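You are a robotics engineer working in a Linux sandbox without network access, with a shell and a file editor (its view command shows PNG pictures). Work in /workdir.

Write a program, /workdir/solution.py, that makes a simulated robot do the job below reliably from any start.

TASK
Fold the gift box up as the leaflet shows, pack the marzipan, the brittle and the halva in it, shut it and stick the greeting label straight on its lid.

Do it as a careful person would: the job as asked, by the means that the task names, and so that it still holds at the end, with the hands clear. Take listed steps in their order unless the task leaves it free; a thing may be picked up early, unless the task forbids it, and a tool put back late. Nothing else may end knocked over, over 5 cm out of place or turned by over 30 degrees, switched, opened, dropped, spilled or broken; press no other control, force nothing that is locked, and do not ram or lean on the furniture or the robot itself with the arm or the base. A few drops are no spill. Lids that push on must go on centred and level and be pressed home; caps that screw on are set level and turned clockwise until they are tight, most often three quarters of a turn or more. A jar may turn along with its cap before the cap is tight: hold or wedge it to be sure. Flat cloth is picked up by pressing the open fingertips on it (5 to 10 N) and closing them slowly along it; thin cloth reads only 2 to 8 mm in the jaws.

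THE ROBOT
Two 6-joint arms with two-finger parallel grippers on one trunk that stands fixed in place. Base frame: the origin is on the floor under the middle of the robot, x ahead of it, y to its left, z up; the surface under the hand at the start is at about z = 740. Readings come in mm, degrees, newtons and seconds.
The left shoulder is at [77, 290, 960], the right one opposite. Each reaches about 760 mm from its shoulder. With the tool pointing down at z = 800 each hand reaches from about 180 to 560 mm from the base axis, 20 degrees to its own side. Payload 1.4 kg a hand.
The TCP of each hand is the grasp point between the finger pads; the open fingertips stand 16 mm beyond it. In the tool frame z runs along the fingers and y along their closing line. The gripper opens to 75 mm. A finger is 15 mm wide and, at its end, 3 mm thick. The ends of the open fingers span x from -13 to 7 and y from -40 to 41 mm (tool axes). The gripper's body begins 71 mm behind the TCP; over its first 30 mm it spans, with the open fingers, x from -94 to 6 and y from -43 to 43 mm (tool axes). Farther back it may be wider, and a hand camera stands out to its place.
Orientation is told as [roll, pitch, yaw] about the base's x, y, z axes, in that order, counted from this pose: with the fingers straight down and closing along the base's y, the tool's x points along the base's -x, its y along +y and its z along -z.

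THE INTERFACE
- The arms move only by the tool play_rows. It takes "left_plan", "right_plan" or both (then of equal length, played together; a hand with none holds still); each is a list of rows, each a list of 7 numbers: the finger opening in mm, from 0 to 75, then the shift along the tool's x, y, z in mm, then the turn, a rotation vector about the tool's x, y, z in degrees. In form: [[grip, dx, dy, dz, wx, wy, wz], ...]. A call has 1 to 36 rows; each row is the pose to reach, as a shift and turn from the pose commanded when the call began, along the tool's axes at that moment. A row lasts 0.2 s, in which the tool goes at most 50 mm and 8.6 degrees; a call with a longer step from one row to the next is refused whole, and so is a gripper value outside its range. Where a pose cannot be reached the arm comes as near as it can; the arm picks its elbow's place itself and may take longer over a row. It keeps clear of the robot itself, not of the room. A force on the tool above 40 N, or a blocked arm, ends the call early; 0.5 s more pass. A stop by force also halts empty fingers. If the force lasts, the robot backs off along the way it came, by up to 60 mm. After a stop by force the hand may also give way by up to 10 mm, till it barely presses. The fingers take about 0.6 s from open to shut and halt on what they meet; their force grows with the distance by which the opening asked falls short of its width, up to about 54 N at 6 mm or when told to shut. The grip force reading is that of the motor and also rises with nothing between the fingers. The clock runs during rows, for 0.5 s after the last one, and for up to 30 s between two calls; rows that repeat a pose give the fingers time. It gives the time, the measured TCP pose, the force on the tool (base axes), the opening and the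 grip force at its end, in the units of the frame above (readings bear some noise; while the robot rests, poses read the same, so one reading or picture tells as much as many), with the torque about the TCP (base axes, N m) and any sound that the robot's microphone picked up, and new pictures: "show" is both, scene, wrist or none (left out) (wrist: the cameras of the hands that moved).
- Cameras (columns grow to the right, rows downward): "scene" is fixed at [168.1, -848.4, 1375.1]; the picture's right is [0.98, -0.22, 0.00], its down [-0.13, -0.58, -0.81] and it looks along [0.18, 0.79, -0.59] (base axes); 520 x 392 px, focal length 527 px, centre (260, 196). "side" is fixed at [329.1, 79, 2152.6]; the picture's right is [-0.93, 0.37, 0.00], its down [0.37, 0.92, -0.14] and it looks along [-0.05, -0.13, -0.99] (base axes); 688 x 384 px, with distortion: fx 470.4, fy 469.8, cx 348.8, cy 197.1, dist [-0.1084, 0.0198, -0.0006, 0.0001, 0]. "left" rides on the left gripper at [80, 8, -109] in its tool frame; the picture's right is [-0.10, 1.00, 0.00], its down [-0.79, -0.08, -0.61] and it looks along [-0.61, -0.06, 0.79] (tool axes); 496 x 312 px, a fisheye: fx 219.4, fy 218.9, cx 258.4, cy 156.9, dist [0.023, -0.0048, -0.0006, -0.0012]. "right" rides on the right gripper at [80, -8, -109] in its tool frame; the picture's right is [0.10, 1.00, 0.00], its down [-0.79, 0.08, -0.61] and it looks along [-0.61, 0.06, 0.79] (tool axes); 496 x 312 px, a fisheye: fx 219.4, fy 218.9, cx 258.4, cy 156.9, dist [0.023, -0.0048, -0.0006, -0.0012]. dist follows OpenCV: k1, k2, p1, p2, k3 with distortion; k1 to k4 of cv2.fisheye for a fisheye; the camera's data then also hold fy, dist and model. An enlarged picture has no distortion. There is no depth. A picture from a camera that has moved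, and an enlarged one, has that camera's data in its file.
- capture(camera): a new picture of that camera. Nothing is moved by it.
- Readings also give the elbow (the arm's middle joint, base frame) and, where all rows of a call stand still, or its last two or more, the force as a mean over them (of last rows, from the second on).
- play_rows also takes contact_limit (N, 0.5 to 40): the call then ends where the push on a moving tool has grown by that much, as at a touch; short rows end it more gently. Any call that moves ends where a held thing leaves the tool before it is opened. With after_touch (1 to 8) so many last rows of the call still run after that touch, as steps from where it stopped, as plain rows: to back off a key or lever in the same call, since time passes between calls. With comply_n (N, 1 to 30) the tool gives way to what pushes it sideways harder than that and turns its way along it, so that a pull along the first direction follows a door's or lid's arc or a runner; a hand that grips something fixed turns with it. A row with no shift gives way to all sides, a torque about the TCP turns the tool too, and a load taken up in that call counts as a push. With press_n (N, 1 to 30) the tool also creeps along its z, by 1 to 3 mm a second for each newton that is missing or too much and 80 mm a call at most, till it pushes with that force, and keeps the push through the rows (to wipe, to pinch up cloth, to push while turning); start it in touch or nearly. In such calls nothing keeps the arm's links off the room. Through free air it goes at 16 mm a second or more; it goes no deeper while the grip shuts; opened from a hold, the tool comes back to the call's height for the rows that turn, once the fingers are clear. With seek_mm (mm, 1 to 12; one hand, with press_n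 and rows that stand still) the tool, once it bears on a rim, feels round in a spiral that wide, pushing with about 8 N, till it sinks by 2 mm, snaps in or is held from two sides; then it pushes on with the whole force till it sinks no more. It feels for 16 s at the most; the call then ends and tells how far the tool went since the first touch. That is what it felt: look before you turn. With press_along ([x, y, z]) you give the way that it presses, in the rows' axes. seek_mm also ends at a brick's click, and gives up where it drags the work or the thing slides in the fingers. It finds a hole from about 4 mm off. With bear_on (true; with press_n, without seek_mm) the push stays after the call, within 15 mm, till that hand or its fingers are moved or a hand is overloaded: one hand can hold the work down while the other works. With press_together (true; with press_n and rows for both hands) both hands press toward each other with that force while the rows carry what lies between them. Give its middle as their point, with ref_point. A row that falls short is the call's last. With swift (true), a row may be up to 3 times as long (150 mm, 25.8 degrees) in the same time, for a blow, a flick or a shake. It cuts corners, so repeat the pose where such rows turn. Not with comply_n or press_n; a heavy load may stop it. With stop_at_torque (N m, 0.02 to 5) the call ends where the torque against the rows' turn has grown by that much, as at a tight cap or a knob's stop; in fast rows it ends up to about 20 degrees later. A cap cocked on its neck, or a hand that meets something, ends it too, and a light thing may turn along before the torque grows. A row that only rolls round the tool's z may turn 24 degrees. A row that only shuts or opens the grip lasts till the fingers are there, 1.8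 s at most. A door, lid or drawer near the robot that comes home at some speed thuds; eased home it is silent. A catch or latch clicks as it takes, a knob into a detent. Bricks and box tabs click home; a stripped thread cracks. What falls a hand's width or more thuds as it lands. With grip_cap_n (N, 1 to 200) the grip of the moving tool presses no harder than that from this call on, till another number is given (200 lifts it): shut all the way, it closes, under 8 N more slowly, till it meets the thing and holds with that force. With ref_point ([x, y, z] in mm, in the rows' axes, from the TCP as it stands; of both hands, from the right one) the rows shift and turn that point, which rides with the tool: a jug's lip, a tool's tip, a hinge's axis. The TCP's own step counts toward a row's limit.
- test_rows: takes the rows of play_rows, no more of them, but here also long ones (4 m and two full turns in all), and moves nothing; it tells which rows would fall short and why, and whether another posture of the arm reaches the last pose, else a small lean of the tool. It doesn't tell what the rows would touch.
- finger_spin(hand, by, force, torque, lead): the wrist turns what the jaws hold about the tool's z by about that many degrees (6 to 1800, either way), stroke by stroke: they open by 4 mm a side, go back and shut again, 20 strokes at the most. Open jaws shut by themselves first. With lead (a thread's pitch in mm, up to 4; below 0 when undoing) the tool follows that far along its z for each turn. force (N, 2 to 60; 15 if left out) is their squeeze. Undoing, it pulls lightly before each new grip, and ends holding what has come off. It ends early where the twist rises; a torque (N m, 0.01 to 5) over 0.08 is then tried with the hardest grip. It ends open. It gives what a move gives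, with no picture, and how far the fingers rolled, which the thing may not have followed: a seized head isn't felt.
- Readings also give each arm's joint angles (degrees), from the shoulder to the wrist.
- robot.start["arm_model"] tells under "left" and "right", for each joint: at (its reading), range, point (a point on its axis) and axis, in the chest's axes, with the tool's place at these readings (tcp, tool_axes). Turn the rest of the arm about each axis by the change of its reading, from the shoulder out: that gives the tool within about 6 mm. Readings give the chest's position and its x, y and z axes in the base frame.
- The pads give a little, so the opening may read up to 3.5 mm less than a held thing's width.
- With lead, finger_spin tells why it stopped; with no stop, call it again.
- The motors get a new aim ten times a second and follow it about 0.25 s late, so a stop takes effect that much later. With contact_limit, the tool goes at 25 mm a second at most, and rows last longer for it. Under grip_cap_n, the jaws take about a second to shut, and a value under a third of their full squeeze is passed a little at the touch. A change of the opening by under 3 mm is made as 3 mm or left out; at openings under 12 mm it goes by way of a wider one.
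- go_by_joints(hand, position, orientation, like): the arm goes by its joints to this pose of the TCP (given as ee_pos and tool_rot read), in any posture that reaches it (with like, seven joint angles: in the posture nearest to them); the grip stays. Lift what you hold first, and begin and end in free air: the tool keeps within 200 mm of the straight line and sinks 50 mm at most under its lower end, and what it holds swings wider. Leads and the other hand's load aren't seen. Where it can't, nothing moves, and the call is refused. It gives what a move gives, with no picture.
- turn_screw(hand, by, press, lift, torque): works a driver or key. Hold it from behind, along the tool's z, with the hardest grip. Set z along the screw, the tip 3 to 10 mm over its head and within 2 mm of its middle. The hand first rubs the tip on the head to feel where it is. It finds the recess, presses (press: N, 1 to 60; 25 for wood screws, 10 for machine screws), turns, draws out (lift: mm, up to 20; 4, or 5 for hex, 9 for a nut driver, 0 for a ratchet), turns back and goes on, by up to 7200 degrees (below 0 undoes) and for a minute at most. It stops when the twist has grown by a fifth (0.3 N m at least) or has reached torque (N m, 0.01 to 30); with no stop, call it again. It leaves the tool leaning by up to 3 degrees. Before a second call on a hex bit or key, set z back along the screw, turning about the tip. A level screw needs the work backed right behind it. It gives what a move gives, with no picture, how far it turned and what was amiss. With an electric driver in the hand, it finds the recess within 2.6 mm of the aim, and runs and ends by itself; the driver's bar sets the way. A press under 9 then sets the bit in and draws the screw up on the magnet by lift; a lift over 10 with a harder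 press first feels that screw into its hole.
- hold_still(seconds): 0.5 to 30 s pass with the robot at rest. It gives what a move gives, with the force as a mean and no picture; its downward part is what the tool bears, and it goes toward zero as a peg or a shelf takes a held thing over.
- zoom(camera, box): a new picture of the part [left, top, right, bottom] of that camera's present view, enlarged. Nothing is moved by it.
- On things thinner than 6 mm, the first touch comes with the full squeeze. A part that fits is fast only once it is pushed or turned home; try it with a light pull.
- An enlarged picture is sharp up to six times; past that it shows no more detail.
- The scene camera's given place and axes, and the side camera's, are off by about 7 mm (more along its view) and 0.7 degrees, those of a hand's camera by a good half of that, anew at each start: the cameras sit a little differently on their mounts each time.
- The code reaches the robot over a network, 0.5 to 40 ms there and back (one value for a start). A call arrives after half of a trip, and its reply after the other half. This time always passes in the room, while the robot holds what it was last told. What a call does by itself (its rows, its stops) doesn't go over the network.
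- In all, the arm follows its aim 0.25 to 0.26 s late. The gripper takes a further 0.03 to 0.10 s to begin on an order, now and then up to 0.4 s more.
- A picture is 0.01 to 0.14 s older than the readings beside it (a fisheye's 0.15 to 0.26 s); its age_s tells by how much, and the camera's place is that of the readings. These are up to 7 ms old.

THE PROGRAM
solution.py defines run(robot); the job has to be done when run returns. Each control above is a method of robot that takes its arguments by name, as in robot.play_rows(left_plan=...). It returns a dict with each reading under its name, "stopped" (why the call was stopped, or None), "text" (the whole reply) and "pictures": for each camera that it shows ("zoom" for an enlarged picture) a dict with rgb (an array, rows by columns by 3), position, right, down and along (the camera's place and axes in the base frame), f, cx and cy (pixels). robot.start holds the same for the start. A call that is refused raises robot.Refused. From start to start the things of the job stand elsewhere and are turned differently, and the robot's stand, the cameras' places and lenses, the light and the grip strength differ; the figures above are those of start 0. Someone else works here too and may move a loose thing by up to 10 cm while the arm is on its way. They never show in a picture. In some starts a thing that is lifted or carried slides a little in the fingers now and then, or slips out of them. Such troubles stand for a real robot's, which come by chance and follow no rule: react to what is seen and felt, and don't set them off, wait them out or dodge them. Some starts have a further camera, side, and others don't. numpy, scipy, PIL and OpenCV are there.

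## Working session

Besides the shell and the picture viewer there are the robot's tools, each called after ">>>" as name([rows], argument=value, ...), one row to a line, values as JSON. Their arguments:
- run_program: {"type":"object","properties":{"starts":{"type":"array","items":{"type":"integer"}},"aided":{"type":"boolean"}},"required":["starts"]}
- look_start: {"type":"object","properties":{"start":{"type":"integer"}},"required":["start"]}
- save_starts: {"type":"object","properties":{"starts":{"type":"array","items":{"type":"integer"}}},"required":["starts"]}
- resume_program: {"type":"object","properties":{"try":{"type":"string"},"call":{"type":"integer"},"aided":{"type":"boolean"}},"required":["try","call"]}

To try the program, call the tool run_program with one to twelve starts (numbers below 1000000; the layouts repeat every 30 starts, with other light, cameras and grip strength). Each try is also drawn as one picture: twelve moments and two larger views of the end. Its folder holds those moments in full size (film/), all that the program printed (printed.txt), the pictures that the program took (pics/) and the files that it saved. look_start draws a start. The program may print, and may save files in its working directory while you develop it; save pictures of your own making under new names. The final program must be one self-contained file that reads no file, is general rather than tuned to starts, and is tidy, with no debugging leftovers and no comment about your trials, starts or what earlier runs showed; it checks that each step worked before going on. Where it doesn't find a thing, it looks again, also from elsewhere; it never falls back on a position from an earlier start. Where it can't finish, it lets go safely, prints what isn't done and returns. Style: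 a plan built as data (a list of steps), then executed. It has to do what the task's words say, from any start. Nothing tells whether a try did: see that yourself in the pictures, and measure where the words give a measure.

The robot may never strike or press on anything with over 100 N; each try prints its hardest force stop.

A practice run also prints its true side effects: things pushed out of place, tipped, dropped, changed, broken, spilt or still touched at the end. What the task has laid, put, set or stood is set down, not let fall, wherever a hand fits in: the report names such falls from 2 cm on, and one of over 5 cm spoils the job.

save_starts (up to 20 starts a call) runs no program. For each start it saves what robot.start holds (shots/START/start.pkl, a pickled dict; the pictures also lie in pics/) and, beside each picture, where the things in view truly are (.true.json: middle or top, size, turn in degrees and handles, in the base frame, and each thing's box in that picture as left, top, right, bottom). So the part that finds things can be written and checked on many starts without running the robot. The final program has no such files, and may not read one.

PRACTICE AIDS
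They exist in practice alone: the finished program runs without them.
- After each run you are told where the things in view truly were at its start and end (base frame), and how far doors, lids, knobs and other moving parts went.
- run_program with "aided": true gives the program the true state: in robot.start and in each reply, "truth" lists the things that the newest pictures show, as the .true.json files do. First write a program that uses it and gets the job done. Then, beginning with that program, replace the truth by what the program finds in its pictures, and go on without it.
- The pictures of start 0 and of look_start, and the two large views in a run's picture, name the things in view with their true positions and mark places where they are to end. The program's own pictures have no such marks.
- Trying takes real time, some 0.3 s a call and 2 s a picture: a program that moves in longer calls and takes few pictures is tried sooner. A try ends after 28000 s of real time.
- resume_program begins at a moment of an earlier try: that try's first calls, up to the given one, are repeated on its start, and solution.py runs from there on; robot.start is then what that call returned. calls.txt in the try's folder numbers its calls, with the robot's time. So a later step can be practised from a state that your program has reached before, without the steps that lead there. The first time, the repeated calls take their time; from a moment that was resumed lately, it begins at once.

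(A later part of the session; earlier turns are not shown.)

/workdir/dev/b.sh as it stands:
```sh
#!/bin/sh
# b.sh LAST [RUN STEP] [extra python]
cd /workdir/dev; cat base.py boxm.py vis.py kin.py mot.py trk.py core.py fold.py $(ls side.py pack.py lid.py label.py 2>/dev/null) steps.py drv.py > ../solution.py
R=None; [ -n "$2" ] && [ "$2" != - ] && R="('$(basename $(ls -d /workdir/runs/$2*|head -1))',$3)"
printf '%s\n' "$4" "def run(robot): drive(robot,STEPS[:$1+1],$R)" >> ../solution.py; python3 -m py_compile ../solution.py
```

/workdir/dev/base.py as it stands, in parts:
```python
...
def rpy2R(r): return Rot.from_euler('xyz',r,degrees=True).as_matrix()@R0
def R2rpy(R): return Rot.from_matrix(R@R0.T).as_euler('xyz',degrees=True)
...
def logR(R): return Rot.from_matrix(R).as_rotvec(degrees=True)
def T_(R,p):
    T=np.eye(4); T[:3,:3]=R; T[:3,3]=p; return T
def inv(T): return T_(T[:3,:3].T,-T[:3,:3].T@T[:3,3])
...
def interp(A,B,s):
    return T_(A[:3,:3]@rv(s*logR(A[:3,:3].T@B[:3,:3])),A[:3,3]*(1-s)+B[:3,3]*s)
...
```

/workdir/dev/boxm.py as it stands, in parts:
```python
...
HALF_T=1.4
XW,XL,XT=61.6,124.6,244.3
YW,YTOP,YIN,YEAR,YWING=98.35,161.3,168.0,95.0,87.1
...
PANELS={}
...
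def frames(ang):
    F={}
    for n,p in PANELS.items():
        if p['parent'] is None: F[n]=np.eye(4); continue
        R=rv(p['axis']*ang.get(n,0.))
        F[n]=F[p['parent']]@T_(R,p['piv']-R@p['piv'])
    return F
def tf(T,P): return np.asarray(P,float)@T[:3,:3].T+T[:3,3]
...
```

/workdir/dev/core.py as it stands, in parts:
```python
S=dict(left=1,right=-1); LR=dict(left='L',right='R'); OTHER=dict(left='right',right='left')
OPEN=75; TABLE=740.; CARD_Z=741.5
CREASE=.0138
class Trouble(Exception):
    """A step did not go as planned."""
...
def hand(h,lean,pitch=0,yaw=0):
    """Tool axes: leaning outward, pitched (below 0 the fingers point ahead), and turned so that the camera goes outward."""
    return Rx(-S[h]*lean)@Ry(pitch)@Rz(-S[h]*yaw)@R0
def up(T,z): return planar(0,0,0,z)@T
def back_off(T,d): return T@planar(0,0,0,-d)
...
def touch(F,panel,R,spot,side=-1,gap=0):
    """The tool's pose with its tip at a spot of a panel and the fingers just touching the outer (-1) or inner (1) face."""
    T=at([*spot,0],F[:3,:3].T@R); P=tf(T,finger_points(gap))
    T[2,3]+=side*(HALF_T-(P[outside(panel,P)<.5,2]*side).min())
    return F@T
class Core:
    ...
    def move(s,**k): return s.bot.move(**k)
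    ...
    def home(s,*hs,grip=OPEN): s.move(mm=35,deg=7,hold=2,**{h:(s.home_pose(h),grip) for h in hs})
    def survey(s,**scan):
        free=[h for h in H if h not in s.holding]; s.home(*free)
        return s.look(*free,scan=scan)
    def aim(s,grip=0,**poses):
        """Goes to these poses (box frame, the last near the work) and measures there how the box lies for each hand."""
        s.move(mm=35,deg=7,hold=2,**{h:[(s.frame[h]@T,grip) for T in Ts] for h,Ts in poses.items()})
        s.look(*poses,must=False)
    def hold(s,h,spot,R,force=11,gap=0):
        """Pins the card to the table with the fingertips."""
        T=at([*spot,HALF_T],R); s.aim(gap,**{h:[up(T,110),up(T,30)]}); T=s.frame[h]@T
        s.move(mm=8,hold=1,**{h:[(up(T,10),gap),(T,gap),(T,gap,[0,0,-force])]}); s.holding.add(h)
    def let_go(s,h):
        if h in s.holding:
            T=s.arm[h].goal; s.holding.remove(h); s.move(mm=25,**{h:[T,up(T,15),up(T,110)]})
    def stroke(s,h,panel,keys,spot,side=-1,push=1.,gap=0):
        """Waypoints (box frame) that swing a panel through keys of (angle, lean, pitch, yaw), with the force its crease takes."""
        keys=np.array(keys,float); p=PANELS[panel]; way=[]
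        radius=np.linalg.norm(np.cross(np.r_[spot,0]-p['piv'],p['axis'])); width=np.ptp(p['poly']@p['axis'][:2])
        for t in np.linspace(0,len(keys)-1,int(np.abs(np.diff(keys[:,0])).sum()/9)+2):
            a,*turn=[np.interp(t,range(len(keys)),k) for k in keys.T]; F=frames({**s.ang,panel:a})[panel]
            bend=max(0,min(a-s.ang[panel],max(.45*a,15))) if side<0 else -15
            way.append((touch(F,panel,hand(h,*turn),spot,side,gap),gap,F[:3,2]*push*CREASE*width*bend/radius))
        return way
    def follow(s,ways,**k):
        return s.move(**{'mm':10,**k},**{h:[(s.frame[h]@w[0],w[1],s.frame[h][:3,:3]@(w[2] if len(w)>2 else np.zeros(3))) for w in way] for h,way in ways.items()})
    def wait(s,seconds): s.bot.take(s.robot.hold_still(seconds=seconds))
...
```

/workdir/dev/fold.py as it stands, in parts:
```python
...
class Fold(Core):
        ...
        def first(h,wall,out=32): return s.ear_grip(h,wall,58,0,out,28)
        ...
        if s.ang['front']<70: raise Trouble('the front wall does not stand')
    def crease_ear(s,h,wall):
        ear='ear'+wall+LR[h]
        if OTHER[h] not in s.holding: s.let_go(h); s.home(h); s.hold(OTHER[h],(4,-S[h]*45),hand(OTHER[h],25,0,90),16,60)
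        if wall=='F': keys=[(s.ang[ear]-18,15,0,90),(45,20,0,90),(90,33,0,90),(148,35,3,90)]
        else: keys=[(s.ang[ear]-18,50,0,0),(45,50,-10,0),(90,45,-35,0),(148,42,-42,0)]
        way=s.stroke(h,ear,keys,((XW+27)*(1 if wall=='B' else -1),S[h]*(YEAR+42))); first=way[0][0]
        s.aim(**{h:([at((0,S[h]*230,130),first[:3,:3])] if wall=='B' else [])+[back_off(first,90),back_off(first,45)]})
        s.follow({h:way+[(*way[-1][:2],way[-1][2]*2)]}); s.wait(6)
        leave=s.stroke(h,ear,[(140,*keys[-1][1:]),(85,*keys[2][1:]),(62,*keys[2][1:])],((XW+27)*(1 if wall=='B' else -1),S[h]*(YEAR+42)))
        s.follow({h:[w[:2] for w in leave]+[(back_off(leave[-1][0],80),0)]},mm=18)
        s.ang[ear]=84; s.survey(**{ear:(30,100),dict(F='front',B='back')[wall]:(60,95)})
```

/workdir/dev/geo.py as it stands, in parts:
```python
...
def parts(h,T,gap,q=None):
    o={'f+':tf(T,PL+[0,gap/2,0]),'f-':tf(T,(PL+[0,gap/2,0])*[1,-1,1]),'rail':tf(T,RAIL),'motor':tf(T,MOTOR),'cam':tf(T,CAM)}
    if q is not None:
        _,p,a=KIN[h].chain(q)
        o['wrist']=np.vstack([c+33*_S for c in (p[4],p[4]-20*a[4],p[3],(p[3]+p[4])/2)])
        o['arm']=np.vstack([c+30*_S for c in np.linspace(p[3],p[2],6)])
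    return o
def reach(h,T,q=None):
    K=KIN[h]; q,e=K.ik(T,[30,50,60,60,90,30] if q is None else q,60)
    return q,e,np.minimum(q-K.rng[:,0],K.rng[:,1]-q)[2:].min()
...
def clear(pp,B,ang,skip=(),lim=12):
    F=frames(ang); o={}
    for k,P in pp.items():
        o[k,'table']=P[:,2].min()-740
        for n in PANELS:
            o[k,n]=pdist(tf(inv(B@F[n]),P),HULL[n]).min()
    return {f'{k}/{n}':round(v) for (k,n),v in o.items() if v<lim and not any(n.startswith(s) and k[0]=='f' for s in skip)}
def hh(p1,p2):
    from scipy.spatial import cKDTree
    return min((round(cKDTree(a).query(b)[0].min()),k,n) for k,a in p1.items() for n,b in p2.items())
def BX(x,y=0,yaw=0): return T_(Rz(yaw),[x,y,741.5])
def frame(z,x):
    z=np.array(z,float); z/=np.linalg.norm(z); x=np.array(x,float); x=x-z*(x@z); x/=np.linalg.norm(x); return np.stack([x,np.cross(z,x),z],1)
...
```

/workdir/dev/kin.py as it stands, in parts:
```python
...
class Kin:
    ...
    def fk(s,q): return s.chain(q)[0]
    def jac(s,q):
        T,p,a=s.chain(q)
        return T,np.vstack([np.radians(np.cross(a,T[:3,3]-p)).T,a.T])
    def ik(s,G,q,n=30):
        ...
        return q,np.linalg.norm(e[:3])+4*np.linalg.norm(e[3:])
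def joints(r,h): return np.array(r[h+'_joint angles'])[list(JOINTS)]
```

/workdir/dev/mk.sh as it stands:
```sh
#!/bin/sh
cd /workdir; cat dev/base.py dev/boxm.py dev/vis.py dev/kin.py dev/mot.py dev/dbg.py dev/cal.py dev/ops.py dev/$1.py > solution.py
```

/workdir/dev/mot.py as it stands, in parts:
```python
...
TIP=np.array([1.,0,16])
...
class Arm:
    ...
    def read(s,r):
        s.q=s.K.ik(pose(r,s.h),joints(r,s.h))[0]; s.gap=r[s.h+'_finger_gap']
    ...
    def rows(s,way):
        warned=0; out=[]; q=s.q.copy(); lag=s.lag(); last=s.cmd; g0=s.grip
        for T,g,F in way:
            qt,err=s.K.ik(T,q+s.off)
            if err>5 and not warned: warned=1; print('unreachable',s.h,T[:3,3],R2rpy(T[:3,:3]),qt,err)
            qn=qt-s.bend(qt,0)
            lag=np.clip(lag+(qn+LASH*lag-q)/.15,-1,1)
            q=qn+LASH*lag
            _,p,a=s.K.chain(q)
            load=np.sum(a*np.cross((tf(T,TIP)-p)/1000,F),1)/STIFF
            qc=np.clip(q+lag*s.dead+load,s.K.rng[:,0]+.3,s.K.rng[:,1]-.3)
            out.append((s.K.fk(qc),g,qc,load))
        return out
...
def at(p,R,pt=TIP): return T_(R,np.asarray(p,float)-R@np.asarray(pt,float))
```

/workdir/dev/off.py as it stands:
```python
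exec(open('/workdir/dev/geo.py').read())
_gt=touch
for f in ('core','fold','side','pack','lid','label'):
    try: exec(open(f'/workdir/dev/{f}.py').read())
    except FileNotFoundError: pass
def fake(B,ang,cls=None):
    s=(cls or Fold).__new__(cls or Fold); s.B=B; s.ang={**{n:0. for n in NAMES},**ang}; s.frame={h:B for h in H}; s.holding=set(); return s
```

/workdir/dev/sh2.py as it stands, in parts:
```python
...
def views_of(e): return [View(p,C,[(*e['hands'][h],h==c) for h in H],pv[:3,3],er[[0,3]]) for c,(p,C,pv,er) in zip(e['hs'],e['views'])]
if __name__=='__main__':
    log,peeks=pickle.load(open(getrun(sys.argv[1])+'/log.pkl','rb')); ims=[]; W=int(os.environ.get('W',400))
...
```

View /workdir/v/a.png

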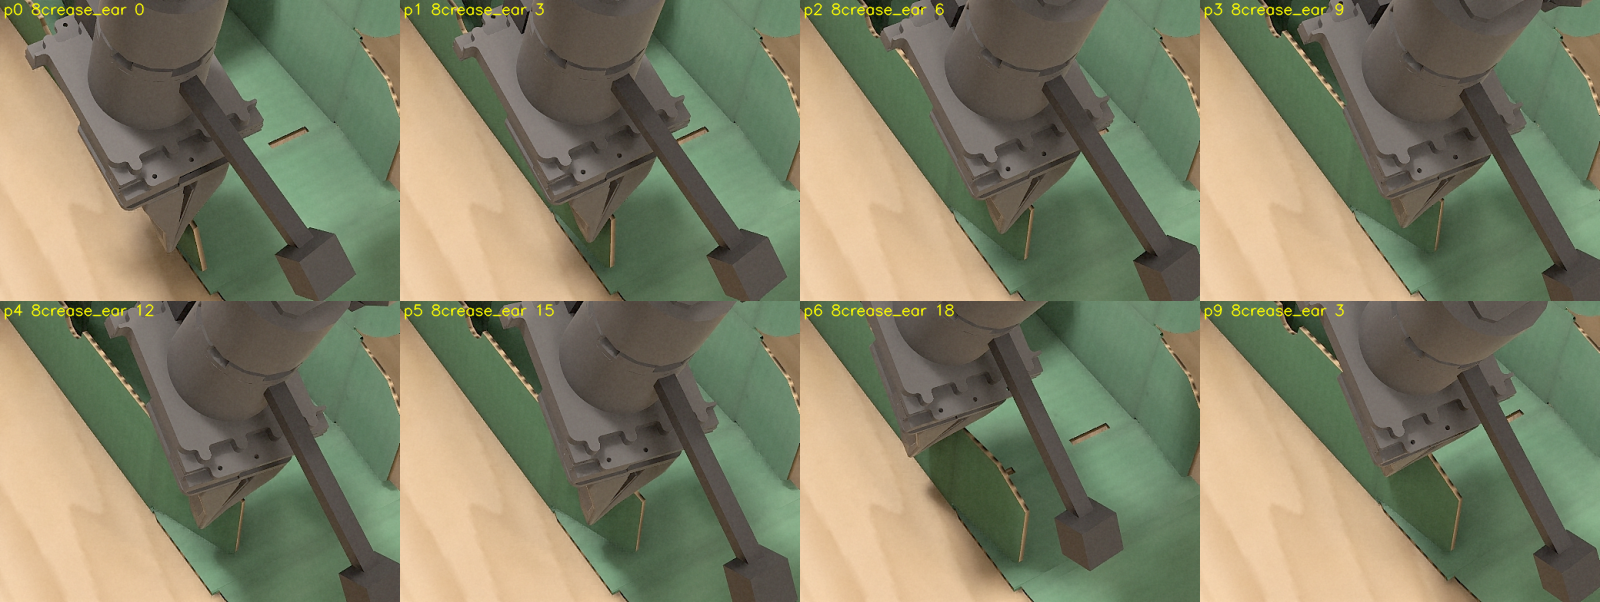

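```bash
cd /workdir; cat > /tmp/t.py <<'E'
exec(open('/workdir/dev/off.py').read())
import itertools
h='right'
def search_keys(h,panel,angs,spot,ang,B,holder,grid,side=-1,gap=0,w_tip=1.):
    layers=[]
    for a in angs:
        A={**ang,panel:a}; F=frames(A)[panel]; c=[]
        for k in grid:
            T=touch(F,panel,hand(h,*k),spot,side,gap); off=abs(tf(inv(F)@T,TIP)[2])
            if off>12: continue
            pp=parts(h,B@T,gap); cl=clear(pp,B,A,skip=(panel,),lim=14); m=min([14]+[v+(6 if n[0]=='f' and ('outer' in n or 'base' in n or 'table' in n) else 0) for n,v in cl.items()])
            if m<3: continue
            q,e,mg=reach(h,B@T)
            if e>1 or mg<6: continue
            pp=parts(h,B@T,gap,q); d=hh(pp,holder)[0] if holder else 99
            cl=clear({k_:pp[k_] for k_ in('wrist','arm')},B,A,lim=14); m=min([m]+list(cl.values()))
            c.append((k,(14-m)*1.5+w_tip*off+max(0,20-mg)*.5+max(0,45-d)*.6,(round(off),m,round(mg),d)))
        layers.append(c)
    best=[(c[1],[c]) for c in layers[0]]
    for L in layers[1:]:
        best=[min(((v+c[1]+.004*np.sum(np.subtract(p[-1][0],c[0])**2.),p+[c]) for v,p in best),key=lambda t:t[0]) for c in L]
    for a,c in zip(angs,min(best,key=lambda t:t[0])[1]): print(a,c[0],'off,clear,joint,hh',c[2])
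if __name__=='__main__':
  B=BX(428,-44,4); ang=dict(front=83,back=80)
  for wall,sx in (('B',1),('F',-1)):
    Th=B@at([6*sx,50,1.5],hand('left',25,0,90)); holder=parts('left',Th,75,reach('left',Th)[0])
    print(wall); search_keys(h,'ear'+wall+'R',(-15,15,45,70,95,120,143),(sx*(XW+20),-YEAR-42),ang,B,holder,list(itertools.product(range(0,61,15),range(-45,31,15),(-30,0,30,60,90))))
E
time python3 /tmp/t.py; cp /tmp/t.py dev/keys.py
```

```text
BTraceback (most recent call last):
  File "/tmp/t.py", line 27, in <module>
    print(wall); search_keys(h,'ear'+wall+'R',(-15,15,45,70,95,120,143),(sx*(XW+20),-YEAR-42),ang,B,holder,list(itertools.product(range(0,61,15),range(-45,31,15),(-30,0,30,60,90))))
                 ~~~~~~~~~~~^^^^^^^^^^^^^^^^^^^^^^^^^^^^^^^^^^^^^^^^^^^^^^^^^^^^^^^^^^^^^^^^^^^^^^^^^^^^^^^^^^^^^^^^^^^^^^^^^^^^^^^^^^^^^^^^^^^^^^^^^^^^^^^^^^^^^^^^^^^^^^^^^^^^^^^^^
  File "/tmp/t.py", line 21, in search_keys
    best=[min(((v+c[1]+.004*np.sum(np.subtract(p[-1][0],c[0])**2.),p+[c]) for v,p in best),key=lambda t:t[0]) for c in L]
          ~~~^^^^^^^^^^^^^^^^^^^^^^^^^^^^^^^^^^^^^^^^^^^^^^^^^^^^^^^^^^^^^^^^^^^^^^^^^^^^^^^^^^^^^^^^^^^^^^^^
ValueError: min() iterable argument is empty

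real	0m10.199s
user	0m10.322s
sys	0m0.064s
```

```bash
cd /workdir; python3 - <<'E'
s=open('dev/keys.py').read().split("if __name__")[0]
s=s.replace("        layers.append(c)","        if not c: print('none at',a); return\n        layers.append(c)").replace("off>12","off>16")
open('dev/keys.py','w').write(s)
E
cat > /tmp/t.py <<'E'
exec(open('/workdir/dev/keys.py').read())
ang=dict(front=83,back=80)
for wall,sx,bx in (('B',1,428),('B',1,400),('B',1,370),('F',-1,400)):
    B=BX(bx,-44,0)
    Th=B@at([6*sx,50,1.5],hand('left',25,0,90)); holder=parts('left',Th,75,reach('left',Th)[0])
    print(wall,bx); search_keys(h,'ear'+wall+'R',(-15,15,45,70,95,120,143),(sx*(XW+20),-YEAR-42),ang,B,holder,list(itertools.product(range(0,61,15),range(-45,31,15),(-30,0,30,60,90))))
E
time python3 /tmp/t.py
```

```text
B 428
-15 (60, 0, 0) off,clear,joint,hh (14, 14, 27, 152)
15 (60, 0, 0) off,clear,joint,hh (7, 14, 28, 150)
45 (60, 0, 0) off,clear,joint,hh (6, 14, 28, 141)
70 (60, 0, 0) off,clear,joint,hh (4, 14, 28, 127)
95 (60, -15, 0) off,clear,joint,hh (3, 14, 31, 113)
120 (60, -30, 0) off,clear,joint,hh (2, 14, 40, 98)
143 (45, -45, 0) off,clear,joint,hh (2, 14, 31, 64)
B 400
-15 (60, 0, 0) off,clear,joint,hh (14, 14, 28, 152)
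15 (60, 0, 0) off,clear,joint,hh (7, 14, 28, 150)
45 (60, 0, 0) off,clear,joint,hh (6, 14, 28, 141)
70 (60, 0, 0) off,clear,joint,hh (4, 14, 28, 127)
95 (60, -15, 0) off,clear,joint,hh (3, 14, 31, 113)
120 (60, -30, 0) off,clear,joint,hh (2, 14, 35, 98)
143 (45, -45, 0) off,clear,joint,hh (2, 14, 26, 64)
B 370
-15 (30, 15, 0) off,clear,joint,hh (8, 14, 17, 138)
15 (45, 0, 0) off,clear,joint,hh (7, 14, 43, 150)
45 (60, 0, 0) off,clear,joint,hh (6, 14, 28, 141)
70 (60, 0, 0) off,clear,joint,hh (4, 14, 28, 127)
95 (60, -15, 0) off,clear,joint,hh (3, 14, 31, 113)
120 (60, -30, 0) off,clear,joint,hh (2, 14, 29, 98)
143 (45, -45, 0) off,clear,joint,hh (2, 14, 20, 64)
F 400
-15 (45, -15, 90) off,clear,joint,hh (7, 14, 17, 117)
15 (45, -15, 90) off,clear,joint,hh (5, 14, 23, 114)
45 (45, -15, 90) off,clear,joint,hh (5, 14, 28, 103)
70 (45, -15, 90) off,clear,joint,hh (5, 14, 31, 90)
95 (45, 0, 90) off,clear,joint,hh (5, 14, 44, 78)
120 (45, 0, 90) off,clear,joint,hh (5, 14, 45, 60)
143 (45, 0, 90) off,clear,joint,hh (5, 14, 46, 45)
real	0m38.359s
user	0m38.472s
sys	0m0.072s
```

```bash
cd /workdir; python3 - <<'E'
s=open('dev/keys.py').read()
s=s.replace("off>16","off>OFF").replace("            q,e,mg=reach","            P=tf(inv(B),np.vstack(list(pp.values()))); u=np.abs(P[P[:,2]<82,1]).max(initial=0)\n            if u>UMAX: continue\n            q,e,mg=reach").replace("h='right'","h='right'; OFF=25; UMAX=250").replace("round(mg),d)","round(mg),d,round(u))")
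open('dev/keys.py','w').write(s)
E
cat > /tmp/t.py <<'E'
exec(open('/workdir/dev/keys.py').read())
ang=dict(front=83,back=80)
for wall,sx,bx,by in (('B',1,428,-44),('B',1,410,-20),('B',1,410,40),('F',-1,400,-44)):
    B=BX(bx,by,0)
    Th=B@at([6*sx,50,1.5],hand('left',25,0,90)); holder=parts('left',Th,75,reach('left',Th)[0])
    print(wall,bx); search_keys(h,'ear'+wall+'R',(-10,15,45,70,95,120,143),(sx*(XW+24),-YEAR-42),ang,B,holder,list(itertools.product(range(15,56,10),range(-45,11,9),(-20,0,20,60,90))),w_tip=.4)
E
time python3 /tmp/t.py
```

```text
B 428
-10 (45, 0, 0) off,clear,joint,hh (13, 14, 33, 150, 240)
15 (45, 0, 0) off,clear,joint,hh (7, 14, 38, 148, 243)
45 (55, 0, 0) off,clear,joint,hh (6, 14, 33, 139, 244)
70 (55, -9, 0) off,clear,joint,hh (5, 14, 34, 126, 236)
95 (55, -18, 0) off,clear,joint,hh (3, 14, 37, 110, 226)
120 (55, -36, 0) off,clear,joint,hh (2, 14, 36, 95, 216)
143 (55, -45, 0) off,clear,joint,hh (2, 14, 20, 75, 204)
B 410
-10 (45, 9, 0) off,clear,joint,hh (8, 14, 18, 150, 240)
15 (45, 0, 0) off,clear,joint,hh (7, 14, 43, 148, 243)
45 (45, -9, 0) off,clear,joint,hh (7, 14, 44, 139, 243)
70 (45, -18, 0) off,clear,joint,hh (6, 14, 48, 126, 226)
95 (45, -27, 0) off,clear,joint,hh (4, 14, 44, 108, 207)
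120 (45, -36, 0) off,clear,joint,hh (2, 14, 37, 83, 188)
143 (45, -45, 0) off,clear,joint,hh (2, 14, 29, 64, 176)
B 410
-10 (45, 9, 0) off,clear,joint,hh (8, 14, 25, 150, 240)
15 (45, 9, 0) off,clear,joint,hh (7, 14, 32, 148, 242)
45 (55, 0, 0) off,clear,joint,hh (6, 14, 34, 139, 244)
70 (55, -9, 0) off,clear,joint,hh (5, 14, 38, 126, 236)
95 (55, -18, 0) off,clear,joint,hh (3, 14, 45, 110, 226)
120 (55, -36, 0) off,clear,joint,hh (2, 14, 30, 95, 216)
143 (55, -45, 0) off,clear,joint,hh (2, 14, 19, 75, 204)
F 400
-10 (15, -27, 20) off,clear,joint,hh (18, 14, 20, 93, 203)
15 (35, -27, 20) off,clear,joint,hh (12, 14, 20, 138, 237)
45 (45, -27, 20) off,clear,joint,hh (5, 14, 25, 138, 234)
70 (55, -18, 20) off,clear,joint,hh (4, 14, 37, 126, 240)
95 (55, -9, 20) off,clear,joint,hh (2, 14, 35, 111, 235)
120 (55, -9, 20) off,clear,joint,hh (5, 14, 36, 99, 220)
143 (55, -9, 20) off,clear,joint,hh (6, 14, 37, 87, 207)
real	1m6.596s
user	1m6.699s
sys	0m0.068s
```

```bash
cd /workdir; cat >> dev/off.py <<'E'
def check(s,h,way,panel=None,angs=None,holder=None,skip=(),every=1):
    for i,w in list(enumerate(way))[::every]:
        T,g=w[:2]; q,e,m=reach(h,s.B@T); pp=parts(h,s.B@T,g,q); P=tf(inv(s.B),np.vstack(list(pp.values())))
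        A={**s.ang,panel:angs[i]} if panel else s.ang
        print(round(angs[i]) if panel else i,tf(T,TIP).round(),'e',round(e),'m',round(m),'u',round(np.abs(P[P[:,2]<82,1]).max(initial=0)),'hh',hh(pp,holder)[0] if holder else '','cam',pp['cam'].mean(0).round(),clear(pp,s.B,A,skip=skip+((panel,) if panel else ())))
def check_stroke(s,h,panel,keys,spot,holder=None,every=2,**k):
    way=s.stroke(h,panel,keys,spot,**k); K=np.array(keys,float); angs=np.interp(np.linspace(0,len(K)-1,len(way)),range(len(K)),K[:,0]); check(s,h,way,panel,angs,holder,every=every)
E
cat > /tmp/t.py <<'E'
exec(open('/workdir/dev/off.py').read())
s=fake(BX(410,-44,0),dict(front=84,back=80))
Th=s.B@at([-6,50,1.5],hand('left',25,0,90)); holder=parts('left',Th,75,reach('left',Th)[0]); print(clear(holder,s.B,s.ang))
check_stroke(s,'right','earFR',[(-15,20,-18,90),(45,32,-18,65),(95,45,-10,30),(148,50,-9,20)],(-XW-22,-YEAR-42),holder)
check_stroke(s,'right','earBR',[(-12,45,0,0),(45,48,-6,0),(95,48,-24,0),(148,45,-45,0)],(XW+24,-YEAR-42),holder)
E
python3 /tmp/t.py
```

```text
{'f+/table': 2, 'f+/base': -1, 'f-/table': 2, 'f-/base': -1, 'f-/front': -1, 'f-/earFL': 10}
-15 [ -81. -134.   20.] e 0 m 25 u 161 hh 75 cam [ 287. -295.  859.] {}
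4 [ -66. -137.   22.] e 0 m 27 u 271 hh 77 cam [ 291. -303.  850.] {}
23 [ -59. -138.   22.] e 0 m 29 u 284 hh 84 cam [ 289. -306.  840.] {}
42 [ -45. -134.   24.] e 0 m 33 u 286 hh 91 cam [ 293. -302.  833.] {}
58 [ -34. -126.   25.] e 0 m 39 u 282 hh 97 cam [ 297. -292.  828.] {}
74 [ -25. -112.   26.] e 0 m 44 u 264 hh 100 cam [ 300. -275.  827.] {}
90 [-22. -99.  26.] e 0 m 48 u 245 hh 104 cam [ 299. -260.  828.] {}
106 [-23. -86.  26.] e 0 m 45 u 229 hh 98 cam [ 297. -245.  828.] {}
123 [-26. -76.  26.] e 0 m 44 u 217 hh 93 cam [ 292. -234.  828.] {}
140 [-32. -67.  25.] e 0 m 43 u 206 hh 88 cam [ 285. -224.  827.] {}
-12 [  87. -133.   20.] e 0 m 37 u 239 hh 153 cam [ 420. -275.  859.] {}
7 [  70. -138.   23.] e 0 m 42 u 246 hh 151 cam [ 398. -279.  858.] {}
26 [  54. -136.   26.] e 0 m 41 u 247 hh 146 cam [ 377. -277.  858.] {}
45 [  41. -129.   28.] e 0 m 40 u 244 hh 139 cam [ 360. -269.  856.] {}
62 [  32. -120.   30.] e 0 m 41 u 241 hh 130 cam [ 338. -252.  851.] {}
78 [  26. -108.   31.] e 0 m 44 u 228 hh 120 cam [ 320. -232.  844.] {}
95 [ 24. -95.  31.] e 0 m 46 u 213 hh 109 cam [ 308. -210.  836.] {'rail/wingR': 12}
113 [ 27. -81.  31.] e 0 m 40 u 199 hh 96 cam [ 300. -183.  826.] {}
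130 [ 33. -70.  29.] e 0 m 35 u 185 hh 79 cam [ 297. -158.  814.] {}
148 [ 42. -61.  28.] e 0 m 29 u 173 hh 65 cam [ 300. -135.  800.] {}
```

```bash
cd /workdir; python3 - <<'E'
s=open('dev/fold.py').read()
i=s.index("    def crease_ear(s,h,wall):")
s=s[:i]+'''    def crease_ear(s,h,wall):
        """Swings an ear far in. The other hand pins the base, with a finger set so that the wall cannot tip inward."""
        ear='ear'+wall+LR[h]; sign=1 if wall=='B' else -1; spot=(sign*(XW+23),S[h]*(YEAR+42)); keys=EAR_KEYS[wall]
        if h in s.holding: s.let_go(h); s.home(h)
        s.hold(OTHER[h],(sign*5,-S[h]*45),hand(OTHER[h],25,0,90),14,OPEN)
        way=s.stroke(h,ear,[(s.ang[ear]-15,*keys[0][1:])]+keys[1:],spot); first=way[0][0]
        s.aim(**{h:([at((10,S[h]*215,125),first[:3,:3])] if wall=='B' else [])+[back_off(first,90),back_off(first,45)]})
        s.follow({h:way+[(*way[-1][:2],way[-1][2]*2)]}); s.wait(6)
        leave=s.stroke(h,ear,[keys[3],keys[2],(62,*keys[2][1:])],spot)
        s.follow({h:[w[:2] for w in leave]+[(back_off(leave[-1][0],80),0)]},mm=18)
        s.ang[ear]=80; s.survey(**{ear:(0,100)})
EAR_KEYS=dict(F=[(0,14,-18,90),(45,22,-18,70),(95,40,-10,35),(148,50,-9,20)],B=[(0,45,0,0),(45,48,-6,0),(95,48,-24,0),(148,45,-45,0)])
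'''
open('dev/fold.py','w').write(s)
s=open('dev/core.py').read()
s=s.replace("""        T=at([*spot,HALF_T],R); s.aim(gap,**{h:[up(T,110),up(T,30)]}); T=s.frame[h]@T
""","""        T=at([*spot,HALF_T],R)
        if h in s.holding: s.holding.remove(h); s.move(mm=25,**{h:[s.arm[h].goal]})
        else: s.move(mm=35,deg=7,**{h:(s.frame[h]@up(T,110),gap)})
        s.aim(gap,**{h:[up(T,30)]}); T=s.frame[h]@T
""")
open('dev/core.py','w').write(s)
E
dev/b.sh 11 049 7 "FIX=dict(earFR=0)"
```

```text
(no output)
```

>>> resume_program(try="049_start7", call=96, aided=true)

```text
start 7: the program ran to its end; ended at 319 s after 58 calls; force stops 0; side effects: eid box is still touched; picture: runs/052_start7/film.png
truly, at the start (base frame, mm): gift box middle [317.0, -31.0, 741.0], turned -97.0 degrees; marzipan middle [570.0, 432.0, 757.0], turned 165.0 degrees; gift box inside top [321.0, -31.0, 743.0], turned -97.0 degrees; brittle middle [555.0, 351.0, 756.0], turned 169.0 degrees; halva middle [539.0, 271.0, 757.0], turned 173.0 degrees; greeting label middle [469.0, -362.0, 815.0], turned -106.0 degrees; gift box front wall middle [225.0, -19.0, 741.0], turned to 0.0 degrees (shut 90.0, open 0.0); gift box right front ear middle [211.0, -140.0, 741.0], turned to -0.0 degrees (shut 90.0, open 0.0); gift box right outer wall middle [301.0, -160.0, 741.0], turned to 0.0 degrees (shut 90.0, open 0.0); gift box right wall top middle [296.0, -194.0, 741.0], turned to 0.0 degrees (shut 90.0, open 0.0); gift box back wall middle [410.0, -43.0, 741.0], turned to -0.0 degrees (shut 90.0, open 0.0); gift box right back ear middle [393.0, -164.0, 741.0], turned to 0.0 degrees (shut 90.0, open 0.0); gift box left front ear middle [242.0, 102.0, 741.0], turned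 to -0.0 degrees (shut 90.0, open 0.0); gift box right inner wall middle [292.0, -228.0, 741.0], turned to 0.0 degrees (shut 90.0, open 0.0); gift box left outer wall middle [334.0, 98.0, 741.0], turned to 0.0 degrees (shut 90.0, open 0.0); gift box left wall top middle [339.0, 133.0, 741.0], turned to 0.0 degrees (shut 90.0, open 0.0)
truly, at the end (base frame, mm): gift box middle [429.0, -44.0, 741.0], turned -85.0 degrees; marzipan middle [570.0, 432.0, 757.0], turned 165.0 degrees; gift box inside top [433.0, -43.0, 743.0], turned -85.0 degrees; brittle middle [555.0, 351.0, 756.0], turned 169.0 degrees; halva middle [539.0, 271.0, 757.0], turned 173.0 degrees; greeting label middle [469.0, -362.0, 815.0], turned -106.0 degrees; gift box right front ear middle [391.0, -141.0, 780.0], turned to 92.3 degrees (shut 90.0, open 0.0); gift box right back ear middle [489.0, -136.0, 781.0], turned to 85.0 degrees (shut 90.0, open 0.0); gift box right outer wall middle [441.0, -173.0, 742.0], turned to 0.0 degrees (shut 90.0, open 0.0); gift box front wall middle [357.0, -50.0, 770.0], turned to 68.1 degrees (shut 90.0, open 0.0); gift box back wall middle [505.0, -37.0, 770.0], turned to 62.2 degrees (shut 90.0, open 0.0); gift box right wall top middle [444.0, -208.0, 742.0], turned to 0.6 degrees (shut 90.0, open 0.0); gift box right inner wall middle [447.0, -242.0, 742.0], turned to 0.7 degrees (shut 90.0, open 0.0); gift box left front ear middle [374.0, 42.0, 780.0], turned to 98.8 degrees (shut 90.0, open 0.0); gift box lid middle [548.0, -33.0, 850.0], turned to -0.1 degrees (shut 90.0, open 0.0); gift box left back ear middle [472.0, 56.0, 781.0], turned to 87.8 degrees (shut 90.0, open 0.0)
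truly, parts that move: gift box front wall turns from 90 (shut) to 0 (open) degrees: 0 at the start, 0 to 81.1 on the way, 68.1 at the end; gift box right front ear turns from 90 (shut) to 0 (open) degrees: -0 at the start, -1.1 to 156.9 on the way, 92.3 at the end; gift box right outer wall turns from 90 (shut) to 0 (open) degrees: 0 at the start, 0 to 0 on the way, 0 at the end; gift box right wall top turns from 90 (shut) to 0 (open) degrees: 0 at the start, 0 to 0.7 on the way, 0.6 at the end; gift box back wall turns from 90 (shut) to 0 (open) degrees: -0 at the start, -0 to 76 on the way, 62.2 at the end; gift box right back ear turns from 90 (shut) to 0 (open) degrees: 0 at the start, 0 to 144.9 on the way, 85 at the end; gift box left front ear turns from 90 (shut) to 0 (open) degrees: -0 at the start, -1.1 to 167.7 on the way, 98.8 at the end; gift box right inner wall turns from 90 (shut) to 0 (open) degrees: 0 at the start, 0 to 0.8 on the way, 0.7 at the end
  look#0 l 312 0.94 d5,-8,-0
   held  back=76 earBL=14 earBR=5 earFR=157 front=71 e-3,6,-1 e-11,1,-4
  look#2 r 392 0.90 d7,-6,0
8 crease_ear right F @ 110 429,-44,5,0  back=76 earBL=14 earFR=92 front=71
  look#3 l 280 0.95 d5,-7,0
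unreachable right [ 516.  -259.5  848.5] [45.   0.   5.2] [ -8.1  80.2  15.4  88.   46.5 -18.1] 67.2521526749197
unreachable right [ 537.6 -213.1  795.5] [44.9  0.2  5.2] [ -2.8  81.8  24.5  81.1  45.6 -10.7] 12.550527496173054
   held  back=64 earBL=14 earBR=145 earFR=92 front=71 e-3,3,-1 e3,1,2
  look#5 r 401 0.95 d8,-6,0
9 crease_ear right B @ 124 429,-44,5,0  back=64 earBL=14 earBR=85 earFR=92 front=71
   held  back=64 earBL=14 earBR=85 earFL=168 earFR=92 front=68 e-15,-2,-5 e-2,-4,-0
  look#8 l 392 0.98 d8,-5,-0
10 crease_ear left F @ 140 429,-44,5,0 EARBL=14 back=64 earBR=85 earFL=99 earFR=92 front=68
   held  back=62 earBL=149 earBR=85 earFL=99 earFR=92 front=68 e-0,4,-3 e-3,-0,0
11 crease_ear left B @ 154 429,-44,5,0  back=62 earBL=88 earBR=85 earFL=99 earFR=92 front=68
```

```bash
cd /workdir; python3 - <<'E'
s=open('dev/core.py').read()
i=s.index("    def stroke("); j=s.index("    def follow(")
s=s[:i]+'''    def stroke(s,h,panel,keys,spot,side=-1,push=1.,gap=0):
        """Waypoints (box frame) that swing a panel through keys of (angle, lean, pitch, yaw), with the force its crease takes."""
        keys=np.c_[keys,np.broadcast_to(spot,(len(keys),2))]; p=PANELS[panel]; way=[]; width=np.ptp(p['poly']@p['axis'][:2])
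        for t in np.linspace(0,len(keys)-1,int(np.abs(np.diff(keys[:,0])).sum()/9)+2):
            a,*turn,x,y=[np.interp(t,range(len(keys)),k) for k in keys.T]; F=frames({**s.ang,panel:a})[panel]
            radius=np.linalg.norm(np.cross([x,y,0]-p['piv'],p['axis'])); bend=max(0,min(a-s.ang[panel],max(.45*a,15))) if side<0 else -15
            way.append((touch(F,panel,hand(h,*turn),(x,y),side,gap),gap,F[:3,2]*push*CREASE*width*bend/radius))
        return way
'''+s[j:]
open('dev/core.py','w').write(s)
s=open('dev/fold.py').read()
i=s.index("    def crease_ear(s,h,wall):")
s=s[:i]+'''    def crease_ear(s,h,wall):
        """Swings an ear far in, stroking it downward so that its wall stays upright. A finger of the other hand keeps the wall from tipping inward."""
        ear='ear'+wall+LR[h]; sign=1 if wall=='B' else -1; keys=EAR_KEYS[wall]; spots=[(sign*(XW+z),S[h]*(YEAR+42)) for z in (26,28,22,10)]
        if h in s.holding: s.let_go(h); s.home(h)
        s.hold(OTHER[h],(sign*5,-S[h]*45),hand(OTHER[h],25,0,90),14,OPEN)
        way=s.stroke(h,ear,[(s.ang[ear]-15,*keys[0][1:])]+keys[1:],spots); first=way[0][0]
        if wall=='B':
            s.aim(**{h:[at((10,S[h]*190,z),hand(h,45,-15)) for z in (120,75)]}); way=[(at((82,S[h]*172,54),hand(h,45,-4)),0)]+way
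        else: s.aim(**{h:[back_off(first,90),back_off(first,45)]})
        s.follow({h:way}); s.wait(6)
        leave=s.stroke(h,ear,[keys[3],keys[2],(62,*keys[2][1:])],[spots[3],spots[3],spots[2]])
        s.follow({h:[w[:2] for w in leave]+[(back_off(leave[-1][0],80),0)]},mm=18)
        s.ang[ear]=80; s.survey(**{ear:(0,100)})
EAR_KEYS=dict(F=[(0,14,-18,90),(45,22,-18,70),(95,40,-10,35),(136,46,-6,20)],B=[(0,45,0,0),(45,48,-6,0),(95,48,-24,0),(136,42,-42,0)])
'''
open('dev/fold.py','w').write(s)
E
dev/b.sh 11 049 7 "FIX=dict(earFR=0)"
```

```text
(no output)
```

>>> resume_program(try="049_start7", call=96, aided=true)

```text
start 7: the program ran to its end; ended at 319 s after 59 calls; force stops 1, the hardest at 40 N; side effects: eid box is still touched; picture: runs/053_start7/film.png
truly, at the start (base frame, mm): gift box middle [317.0, -31.0, 741.0], turned -97.0 degrees; marzipan middle [570.0, 432.0, 757.0], turned 165.0 degrees; gift box inside top [321.0, -31.0, 743.0], turned -97.0 degrees; brittle middle [555.0, 351.0, 756.0], turned 169.0 degrees; halva middle [539.0, 271.0, 757.0], turned 173.0 degrees; greeting label middle [469.0, -362.0, 815.0], turned -106.0 degrees; gift box front wall middle [225.0, -19.0, 741.0], turned to 0.0 degrees (shut 90.0, open 0.0); gift box right front ear middle [211.0, -140.0, 741.0], turned to -0.0 degrees (shut 90.0, open 0.0); gift box right outer wall middle [301.0, -160.0, 741.0], turned to 0.0 degrees (shut 90.0, open 0.0); gift box right wall top middle [296.0, -194.0, 741.0], turned to 0.0 degrees (shut 90.0, open 0.0); gift box back wall middle [410.0, -43.0, 741.0], turned to -0.0 degrees (shut 90.0, open 0.0); gift box right back ear middle [393.0, -164.0, 741.0], turned to 0.0 degrees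 (shut 90.0, open 0.0); gift box left front ear middle [242.0, 102.0, 741.0], turned to -0.0 degrees (shut 90.0, open 0.0); gift box right inner wall middle [292.0, -228.0, 741.0], turned to 0.0 degrees (shut 90.0, open 0.0); gift box left outer wall middle [334.0, 98.0, 741.0], turned to 0.0 degrees (shut 90.0, open 0.0); gift box left wall top middle [339.0, 133.0, 741.0], turned to 0.0 degrees (shut 90.0, open 0.0)
truly, at the end (base frame, mm): gift box middle [425.0, -35.0, 741.0], turned -100.0 degrees; marzipan middle [570.0, 432.0, 757.0], turned 165.0 degrees; gift box inside top [429.0, -35.0, 743.0], turned -100.0 degrees; brittle middle [555.0, 351.0, 756.0], turned 169.0 degrees; halva middle [539.0, 271.0, 757.0], turned 173.0 degrees; greeting label middle [469.0, -362.0, 815.0], turned -106.0 degrees; gift box right front ear middle [368.0, -127.0, 776.0], turned to 78.1 degrees (shut 90.0, open 0.0); gift box right outer wall middle [403.0, -163.0, 742.0], turned to 0.0 degrees (shut 90.0, open 0.0); gift box right back ear middle [458.0, -161.0, 774.0], turned to 29.3 degrees (shut 90.0, open 0.0); gift box front wall middle [358.0, -23.0, 772.0], turned to 78.7 degrees (shut 90.0, open 0.0); gift box back wall middle [492.0, -46.0, 773.0], turned to 79.0 degrees (shut 90.0, open 0.0); gift box right wall top middle [397.0, -197.0, 742.0], turned to 0.6 degrees (shut 90.0, open 0.0); gift box right inner wall middle [392.0, -231.0, 742.0], turned to 0.7 degrees (shut 90.0, open 0.0); gift box right lid wing middle [492.0, -158.0, 863.0], turned to 1.1 degrees (shut 90.0, open 0.0); gift box lid middle [510.0, -49.0, 862.0], turned to -1.5 degrees (shut 90.0, open 0.0); gift box left lid wing middle [512.0, 56.0, 866.0], turned to 45.3 degrees (shut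 90.0, open 0.0)
truly, parts that move: gift box front wall turns from 90 (shut) to 0 (open) degrees: 0 at the start, 0 to 81.1 on the way, 78.7 at the end; gift box right front ear turns from 90 (shut) to 0 (open) degrees: -0 at the start, -1.1 to 134.2 on the way, 78.1 at the end; gift box right outer wall turns from 90 (shut) to 0 (open) degrees: 0 at the start, 0 to 0 on the way, 0 at the end; gift box right wall top turns from 90 (shut) to 0 (open) degrees: 0 at the start, 0 to 0.7 on the way, 0.6 at the end; gift box back wall turns from 90 (shut) to 0 (open) degrees: -0 at the start, -0 to 79.6 on the way, 79 at the end; gift box right back ear turns from 90 (shut) to 0 (open) degrees: 0 at the start, 0 to 29.5 on the way, 29.3 at the end; gift box left front ear turns from 90 (shut) to 0 (open) degrees: -0 at the start, -1.1 to -0 on the way, -1 at the end; gift box right inner wall turns from 90 (shut) to 0 (open) degrees: 0 at the start, 0 to 0.8 on the way, 0.7 at the end
  look#0 l 311 0.94 d5,-8,-0
   held  back=76 earBL=14 earBR=5 earFR=134 front=80 e-3,6,-1 e-2,-1,-1
  look#2 r 392 0.92 d7,-6,0
8 crease_ear right F @ 110 429,-44,5,0 EARFR=78 back=76 earBL=14 front=79
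unreachable right [ 528.3 -191.   776.2] [45.  -0.9  4.2] [ -0.6 118.    2.   88.   44.9  -8. ] 285.55137457839305
STOP stopped in row 18 (right hand): the force on the tool passed its limit at 40 N (the readings are from after the stop); the commanded pose is now the measured one
   held EARFR=79 back=76 earBL=14 earBR=6 front=79 e-3,-0,3 e0,-2,-0
9 crease_ear right B @ 124 416,-29,-5,0 EARBR=33 back=79 earBL=14 earFR=78 front=79
   held  back=77 earBL=14 earBR=29 earFR=78 front=79 e27,-36,66 e-5,-10,-1
10 crease_ear left F @ 140 418,-30,-5,0 EARBL=13 back=77 earBR=29 earFR=78 front=79
   held  back=80 earBL=14 earBR=29 earFR=78 front=79 wingL=80 e60,5,70 e-3,-12,0
  look#11 l 294 0.56 d15,-17,1 wingL=0(45)
TROUBLE 11crease_ear the box is not to be made out
```

```bash
cd /workdir; python3 - <<'E'
s=open('dev/kin.py').read()
i=s.index("    def ik("); j=s.index("def joints")
s=s[:i]+'''    def ik(s,G,q,n=30,spare=0):
        """The joints for a pose, and what is missed (mm, degrees). At the end of its reach the tool tilts rather than falls short."""
        q=np.array(q,float); w=np.array([1,1,1,.6,.6,.6]); low,high=s.rng[:,0]+spare*np.array([1,1,6,1,1,1]),s.rng[:,1]-spare
        for _ in range(n):
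            T,J=s.jac(q); e=np.r_[G[:3,3]-T[:3,3],np.degrees(cv2.Rodrigues(G[:3,:3]@T[:3,:3].T)[0][:,0])]; J=J*w[:,None]
            for _ in range(3):
                d=np.linalg.solve(J.T@J+.02*np.eye(6),J.T@(e*w)); stuck=((q<=low)&(d<0))|((q>=high)&(d>0))
                if not stuck.any(): break
                J[:,stuck]=0
            q=np.clip(q+d*min(1,12/max(1e-9,np.abs(d).max())),low,high)
            if np.abs(d).max()<.005: break
        return q,np.linalg.norm(e[:3])+np.linalg.norm(e[3:])/4
'''+s[j:]
open('dev/kin.py','w').write(s)
s=open('dev/mot.py').read()
s=s.replace("""            qt,err=s.K.ik(T,q+s.off)
            if err>5 and not warned: warned=1; print('unreachable',s.h,T[:3,3],R2rpy(T[:3,:3]),qt,err)
""","""            qt,err=s.K.ik(T,q+s.off,spare=3.5)
            if err>1 and not warned: warned=1; print('unreachable',s.h,T[:3,3],R2rpy(T[:3,:3]),qt,err)
            if err>12: raise Trouble('the %s hand cannot reach its work'%s.h)
""")
open('dev/mot.py','w').write(s)
E
cat > /tmp/t.py <<'E'
exec(open('/workdir/dev/off.py').read())
K=KIN['right']; q=np.array([0,70,50,70,45,-8.])
for x in range(490,580,10):
    G=T_(rpy2R([45,-1,4]),[x,-200,785]); q,e=K.ik(G,q,spare=3.5); T=K.fk(q); print(x,q,round(e,1),T[:3,3]-G[:3,3],logR(T[:3,:3]@G[:3,:3].T))
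E
python3 /tmp/t.py; dev/b.sh 11 049 7 "FIX=dict(earFR=0)"
```

```text
490 [-1.7 63.2 64.4 57.1 45.2 -8.1] 0.0 [ 0. -0.  0.] [0. 0. 0.]
500 [-1.7 65.9 58.9 59.8 45.2 -8. ] 0.0 [-0.  0. -0.] [-0. -0. -0.]
510 [-1.6 68.9 52.8 62.9 45.2 -8. ] 0.0 [-0.  0. -0.] [-0. -0. -0.]
520 [-1.6 72.5 45.5 66.6 45.2 -7.9] 0.0 [-0.  0. -0.] [-0. -0. -0.]
530 [-1.6 77.2 36.1 71.3 45.2 -7.9] 0.0 [-0.  0. -0.] [-0. -0. -0.]
540 [-1.6 83.5 23.  77.5 45.2 -7.5] 0.1 [-0.  0. -0.] [-0.  -0.3 -0.3]
550 [-1.7 83.4 23.  74.7 45.2 -5.5] 0.8 [-0.2  0.  -0. ] [-0.2 -1.8 -1.7]
560 [-1.7 83.2 23.  72.  45.3 -3.6] 1.5 [-0.4  0.1 -0. ] [-0.3 -3.4 -3.2]
570 [-1.8 83.1 23.  69.2 45.3 -1.7] 2.2 [-0.5  0.1 -0. ] [-0.3 -4.9 -4.6]
```

>>> resume_program(try="049_start7", call=96, aided=true)

```text
start 7: the program ran to its end; ended at 318 s after 58 calls; force stops 0; side effects: eid box is still touched; picture: runs/054_start7/film.png
truly, at the start (base frame, mm): gift box middle [317.0, -31.0, 741.0], turned -97.0 degrees; marzipan middle [570.0, 432.0, 757.0], turned 165.0 degrees; gift box inside top [321.0, -31.0, 743.0], turned -97.0 degrees; brittle middle [555.0, 351.0, 756.0], turned 169.0 degrees; halva middle [539.0, 271.0, 757.0], turned 173.0 degrees; greeting label middle [469.0, -362.0, 815.0], turned -106.0 degrees; gift box front wall middle [225.0, -19.0, 741.0], turned to 0.0 degrees (shut 90.0, open 0.0); gift box right front ear middle [211.0, -140.0, 741.0], turned to -0.0 degrees (shut 90.0, open 0.0); gift box right outer wall middle [301.0, -160.0, 741.0], turned to 0.0 degrees (shut 90.0, open 0.0); gift box right wall top middle [296.0, -194.0, 741.0], turned to 0.0 degrees (shut 90.0, open 0.0); gift box back wall middle [410.0, -43.0, 741.0], turned to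 -0.0 degrees (shut 90.0, open 0.0); gift box right back ear middle [393.0, -164.0, 741.0], turned to 0.0 degrees (shut 90.0, open 0.0); gift box left front ear middle [242.0, 102.0, 741.0], turned to -0.0 degrees (shut 90.0, open 0.0); gift box right inner wall middle [292.0, -228.0, 741.0], turned to 0.0 degrees (shut 90.0, open 0.0); gift box left outer wall middle [334.0, 98.0, 741.0], turned to 0.0 degrees (shut 90.0, open 0.0); gift box left wall top middle [339.0, 133.0, 741.0], turned to 0.0 degrees (shut 90.0, open 0.0)
truly, at the end (base frame, mm): gift box middle [430.0, -44.0, 741.0], turned -85.0 degrees; marzipan middle [570.0, 432.0, 757.0], turned 165.0 degrees; gift box inside top [434.0, -44.0, 743.0], turned -85.0 degrees; brittle middle [555.0, 351.0, 756.0], turned 169.0 degrees; halva middle [539.0, 271.0, 757.0], turned 173.0 degrees; greeting label middle [469.0, -362.0, 815.0], turned -106.0 degrees; gift box right front ear middle [398.0, -148.0, 777.0], turned to 77.7 degrees (shut 90.0, open 0.0); gift box right back ear middle [487.0, -140.0, 780.0], turned to 77.3 degrees (shut 90.0, open 0.0); gift box right outer wall middle [442.0, -174.0, 742.0], turned to 0.0 degrees (shut 90.0, open 0.0); gift box front wall middle [362.0, -50.0, 772.0], turned to 77.7 degrees (shut 90.0, open 0.0); gift box back wall middle [503.0, -37.0, 771.0], turned to 68.1 degrees (shut 90.0, open 0.0); gift box right wall top middle [445.0, -208.0, 742.0], turned to 0.6 degrees (shut 90.0, open 0.0); gift box right inner wall middle [448.0, -242.0, 742.0], turned to 0.7 degrees (shut 90.0, open 0.0); gift box lid middle [537.0, -34.0, 856.0], turned to -0.1 degrees (shut 90.0, open 0.0); gift box right lid wing middle [548.0, -144.0, 856.0], turned to -1.1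 degrees (shut 90.0, open 0.0); gift box left front ear middle [379.0, 52.0, 777.0], turned to 78.1 degrees (shut 90.0, open 0.0)
truly, parts that move: gift box front wall turns from 90 (shut) to 0 (open) degrees: 0 at the start, 0 to 82 on the way, 77.7 at the end; gift box right front ear turns from 90 (shut) to 0 (open) degrees: -0 at the start, -1.1 to 133.1 on the way, 77.7 at the end; gift box right outer wall turns from 90 (shut) to 0 (open) degrees: 0 at the start, 0 to 0 on the way, 0 at the end; gift box right wall top turns from 90 (shut) to 0 (open) degrees: 0 at the start, 0 to 0.7 on the way, 0.6 at the end; gift box back wall turns from 90 (shut) to 0 (open) degrees: -0 at the start, -0 to 76 on the way, 68.1 at the end; gift box right back ear turns from 90 (shut) to 0 (open) degrees: 0 at the start, 0 to 132.2 on the way, 77.3 at the end; gift box left front ear turns from 90 (shut) to 0 (open) degrees: -0 at the start, -1.1 to 137 on the way, 78.1 at the end; gift box right inner wall turns from 90 (shut) to 0 (open) degrees: 0 at the start, 0 to 0.8 on the way, 0.7 at the end
  look#0 l 313 0.94 d5,-8,-0
   held  back=76 earBL=14 earBR=5 earFR=133 front=80 e-4,6,-1 e-1,-1,-1
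  look#2 r 385 0.93 d7,-6,0
8 crease_ear right F @ 110 429,-44,5,0 EARFR=77 back=76 earBL=14 front=79
   held  back=72 earBL=14 earBR=132 earFR=88 front=79 e-4,4,-0 e1,-1,-0
9 crease_ear right B @ 124 430,-44,5,0 EARBR=77 back=72 earBL=14 earFR=78 front=79
   held  back=72 earBL=14 earBR=77 earFL=137 earFR=78 front=79 e-2,0,-1 e-3,-4,-0
10 crease_ear left F @ 140 430,-44,5,0 EARBL=14 back=72 earBR=77 earFL=80 earFR=78 front=78
   held  back=68 earBL=131 earBR=77 earFL=82 earFR=78 front=78 e-1,2,-1 e-3,-2,0
11 crease_ear left B @ 154 430,-44,5,0 EARBL=76 back=68 earBR=77 earFL=78 earFR=78 front=78
```

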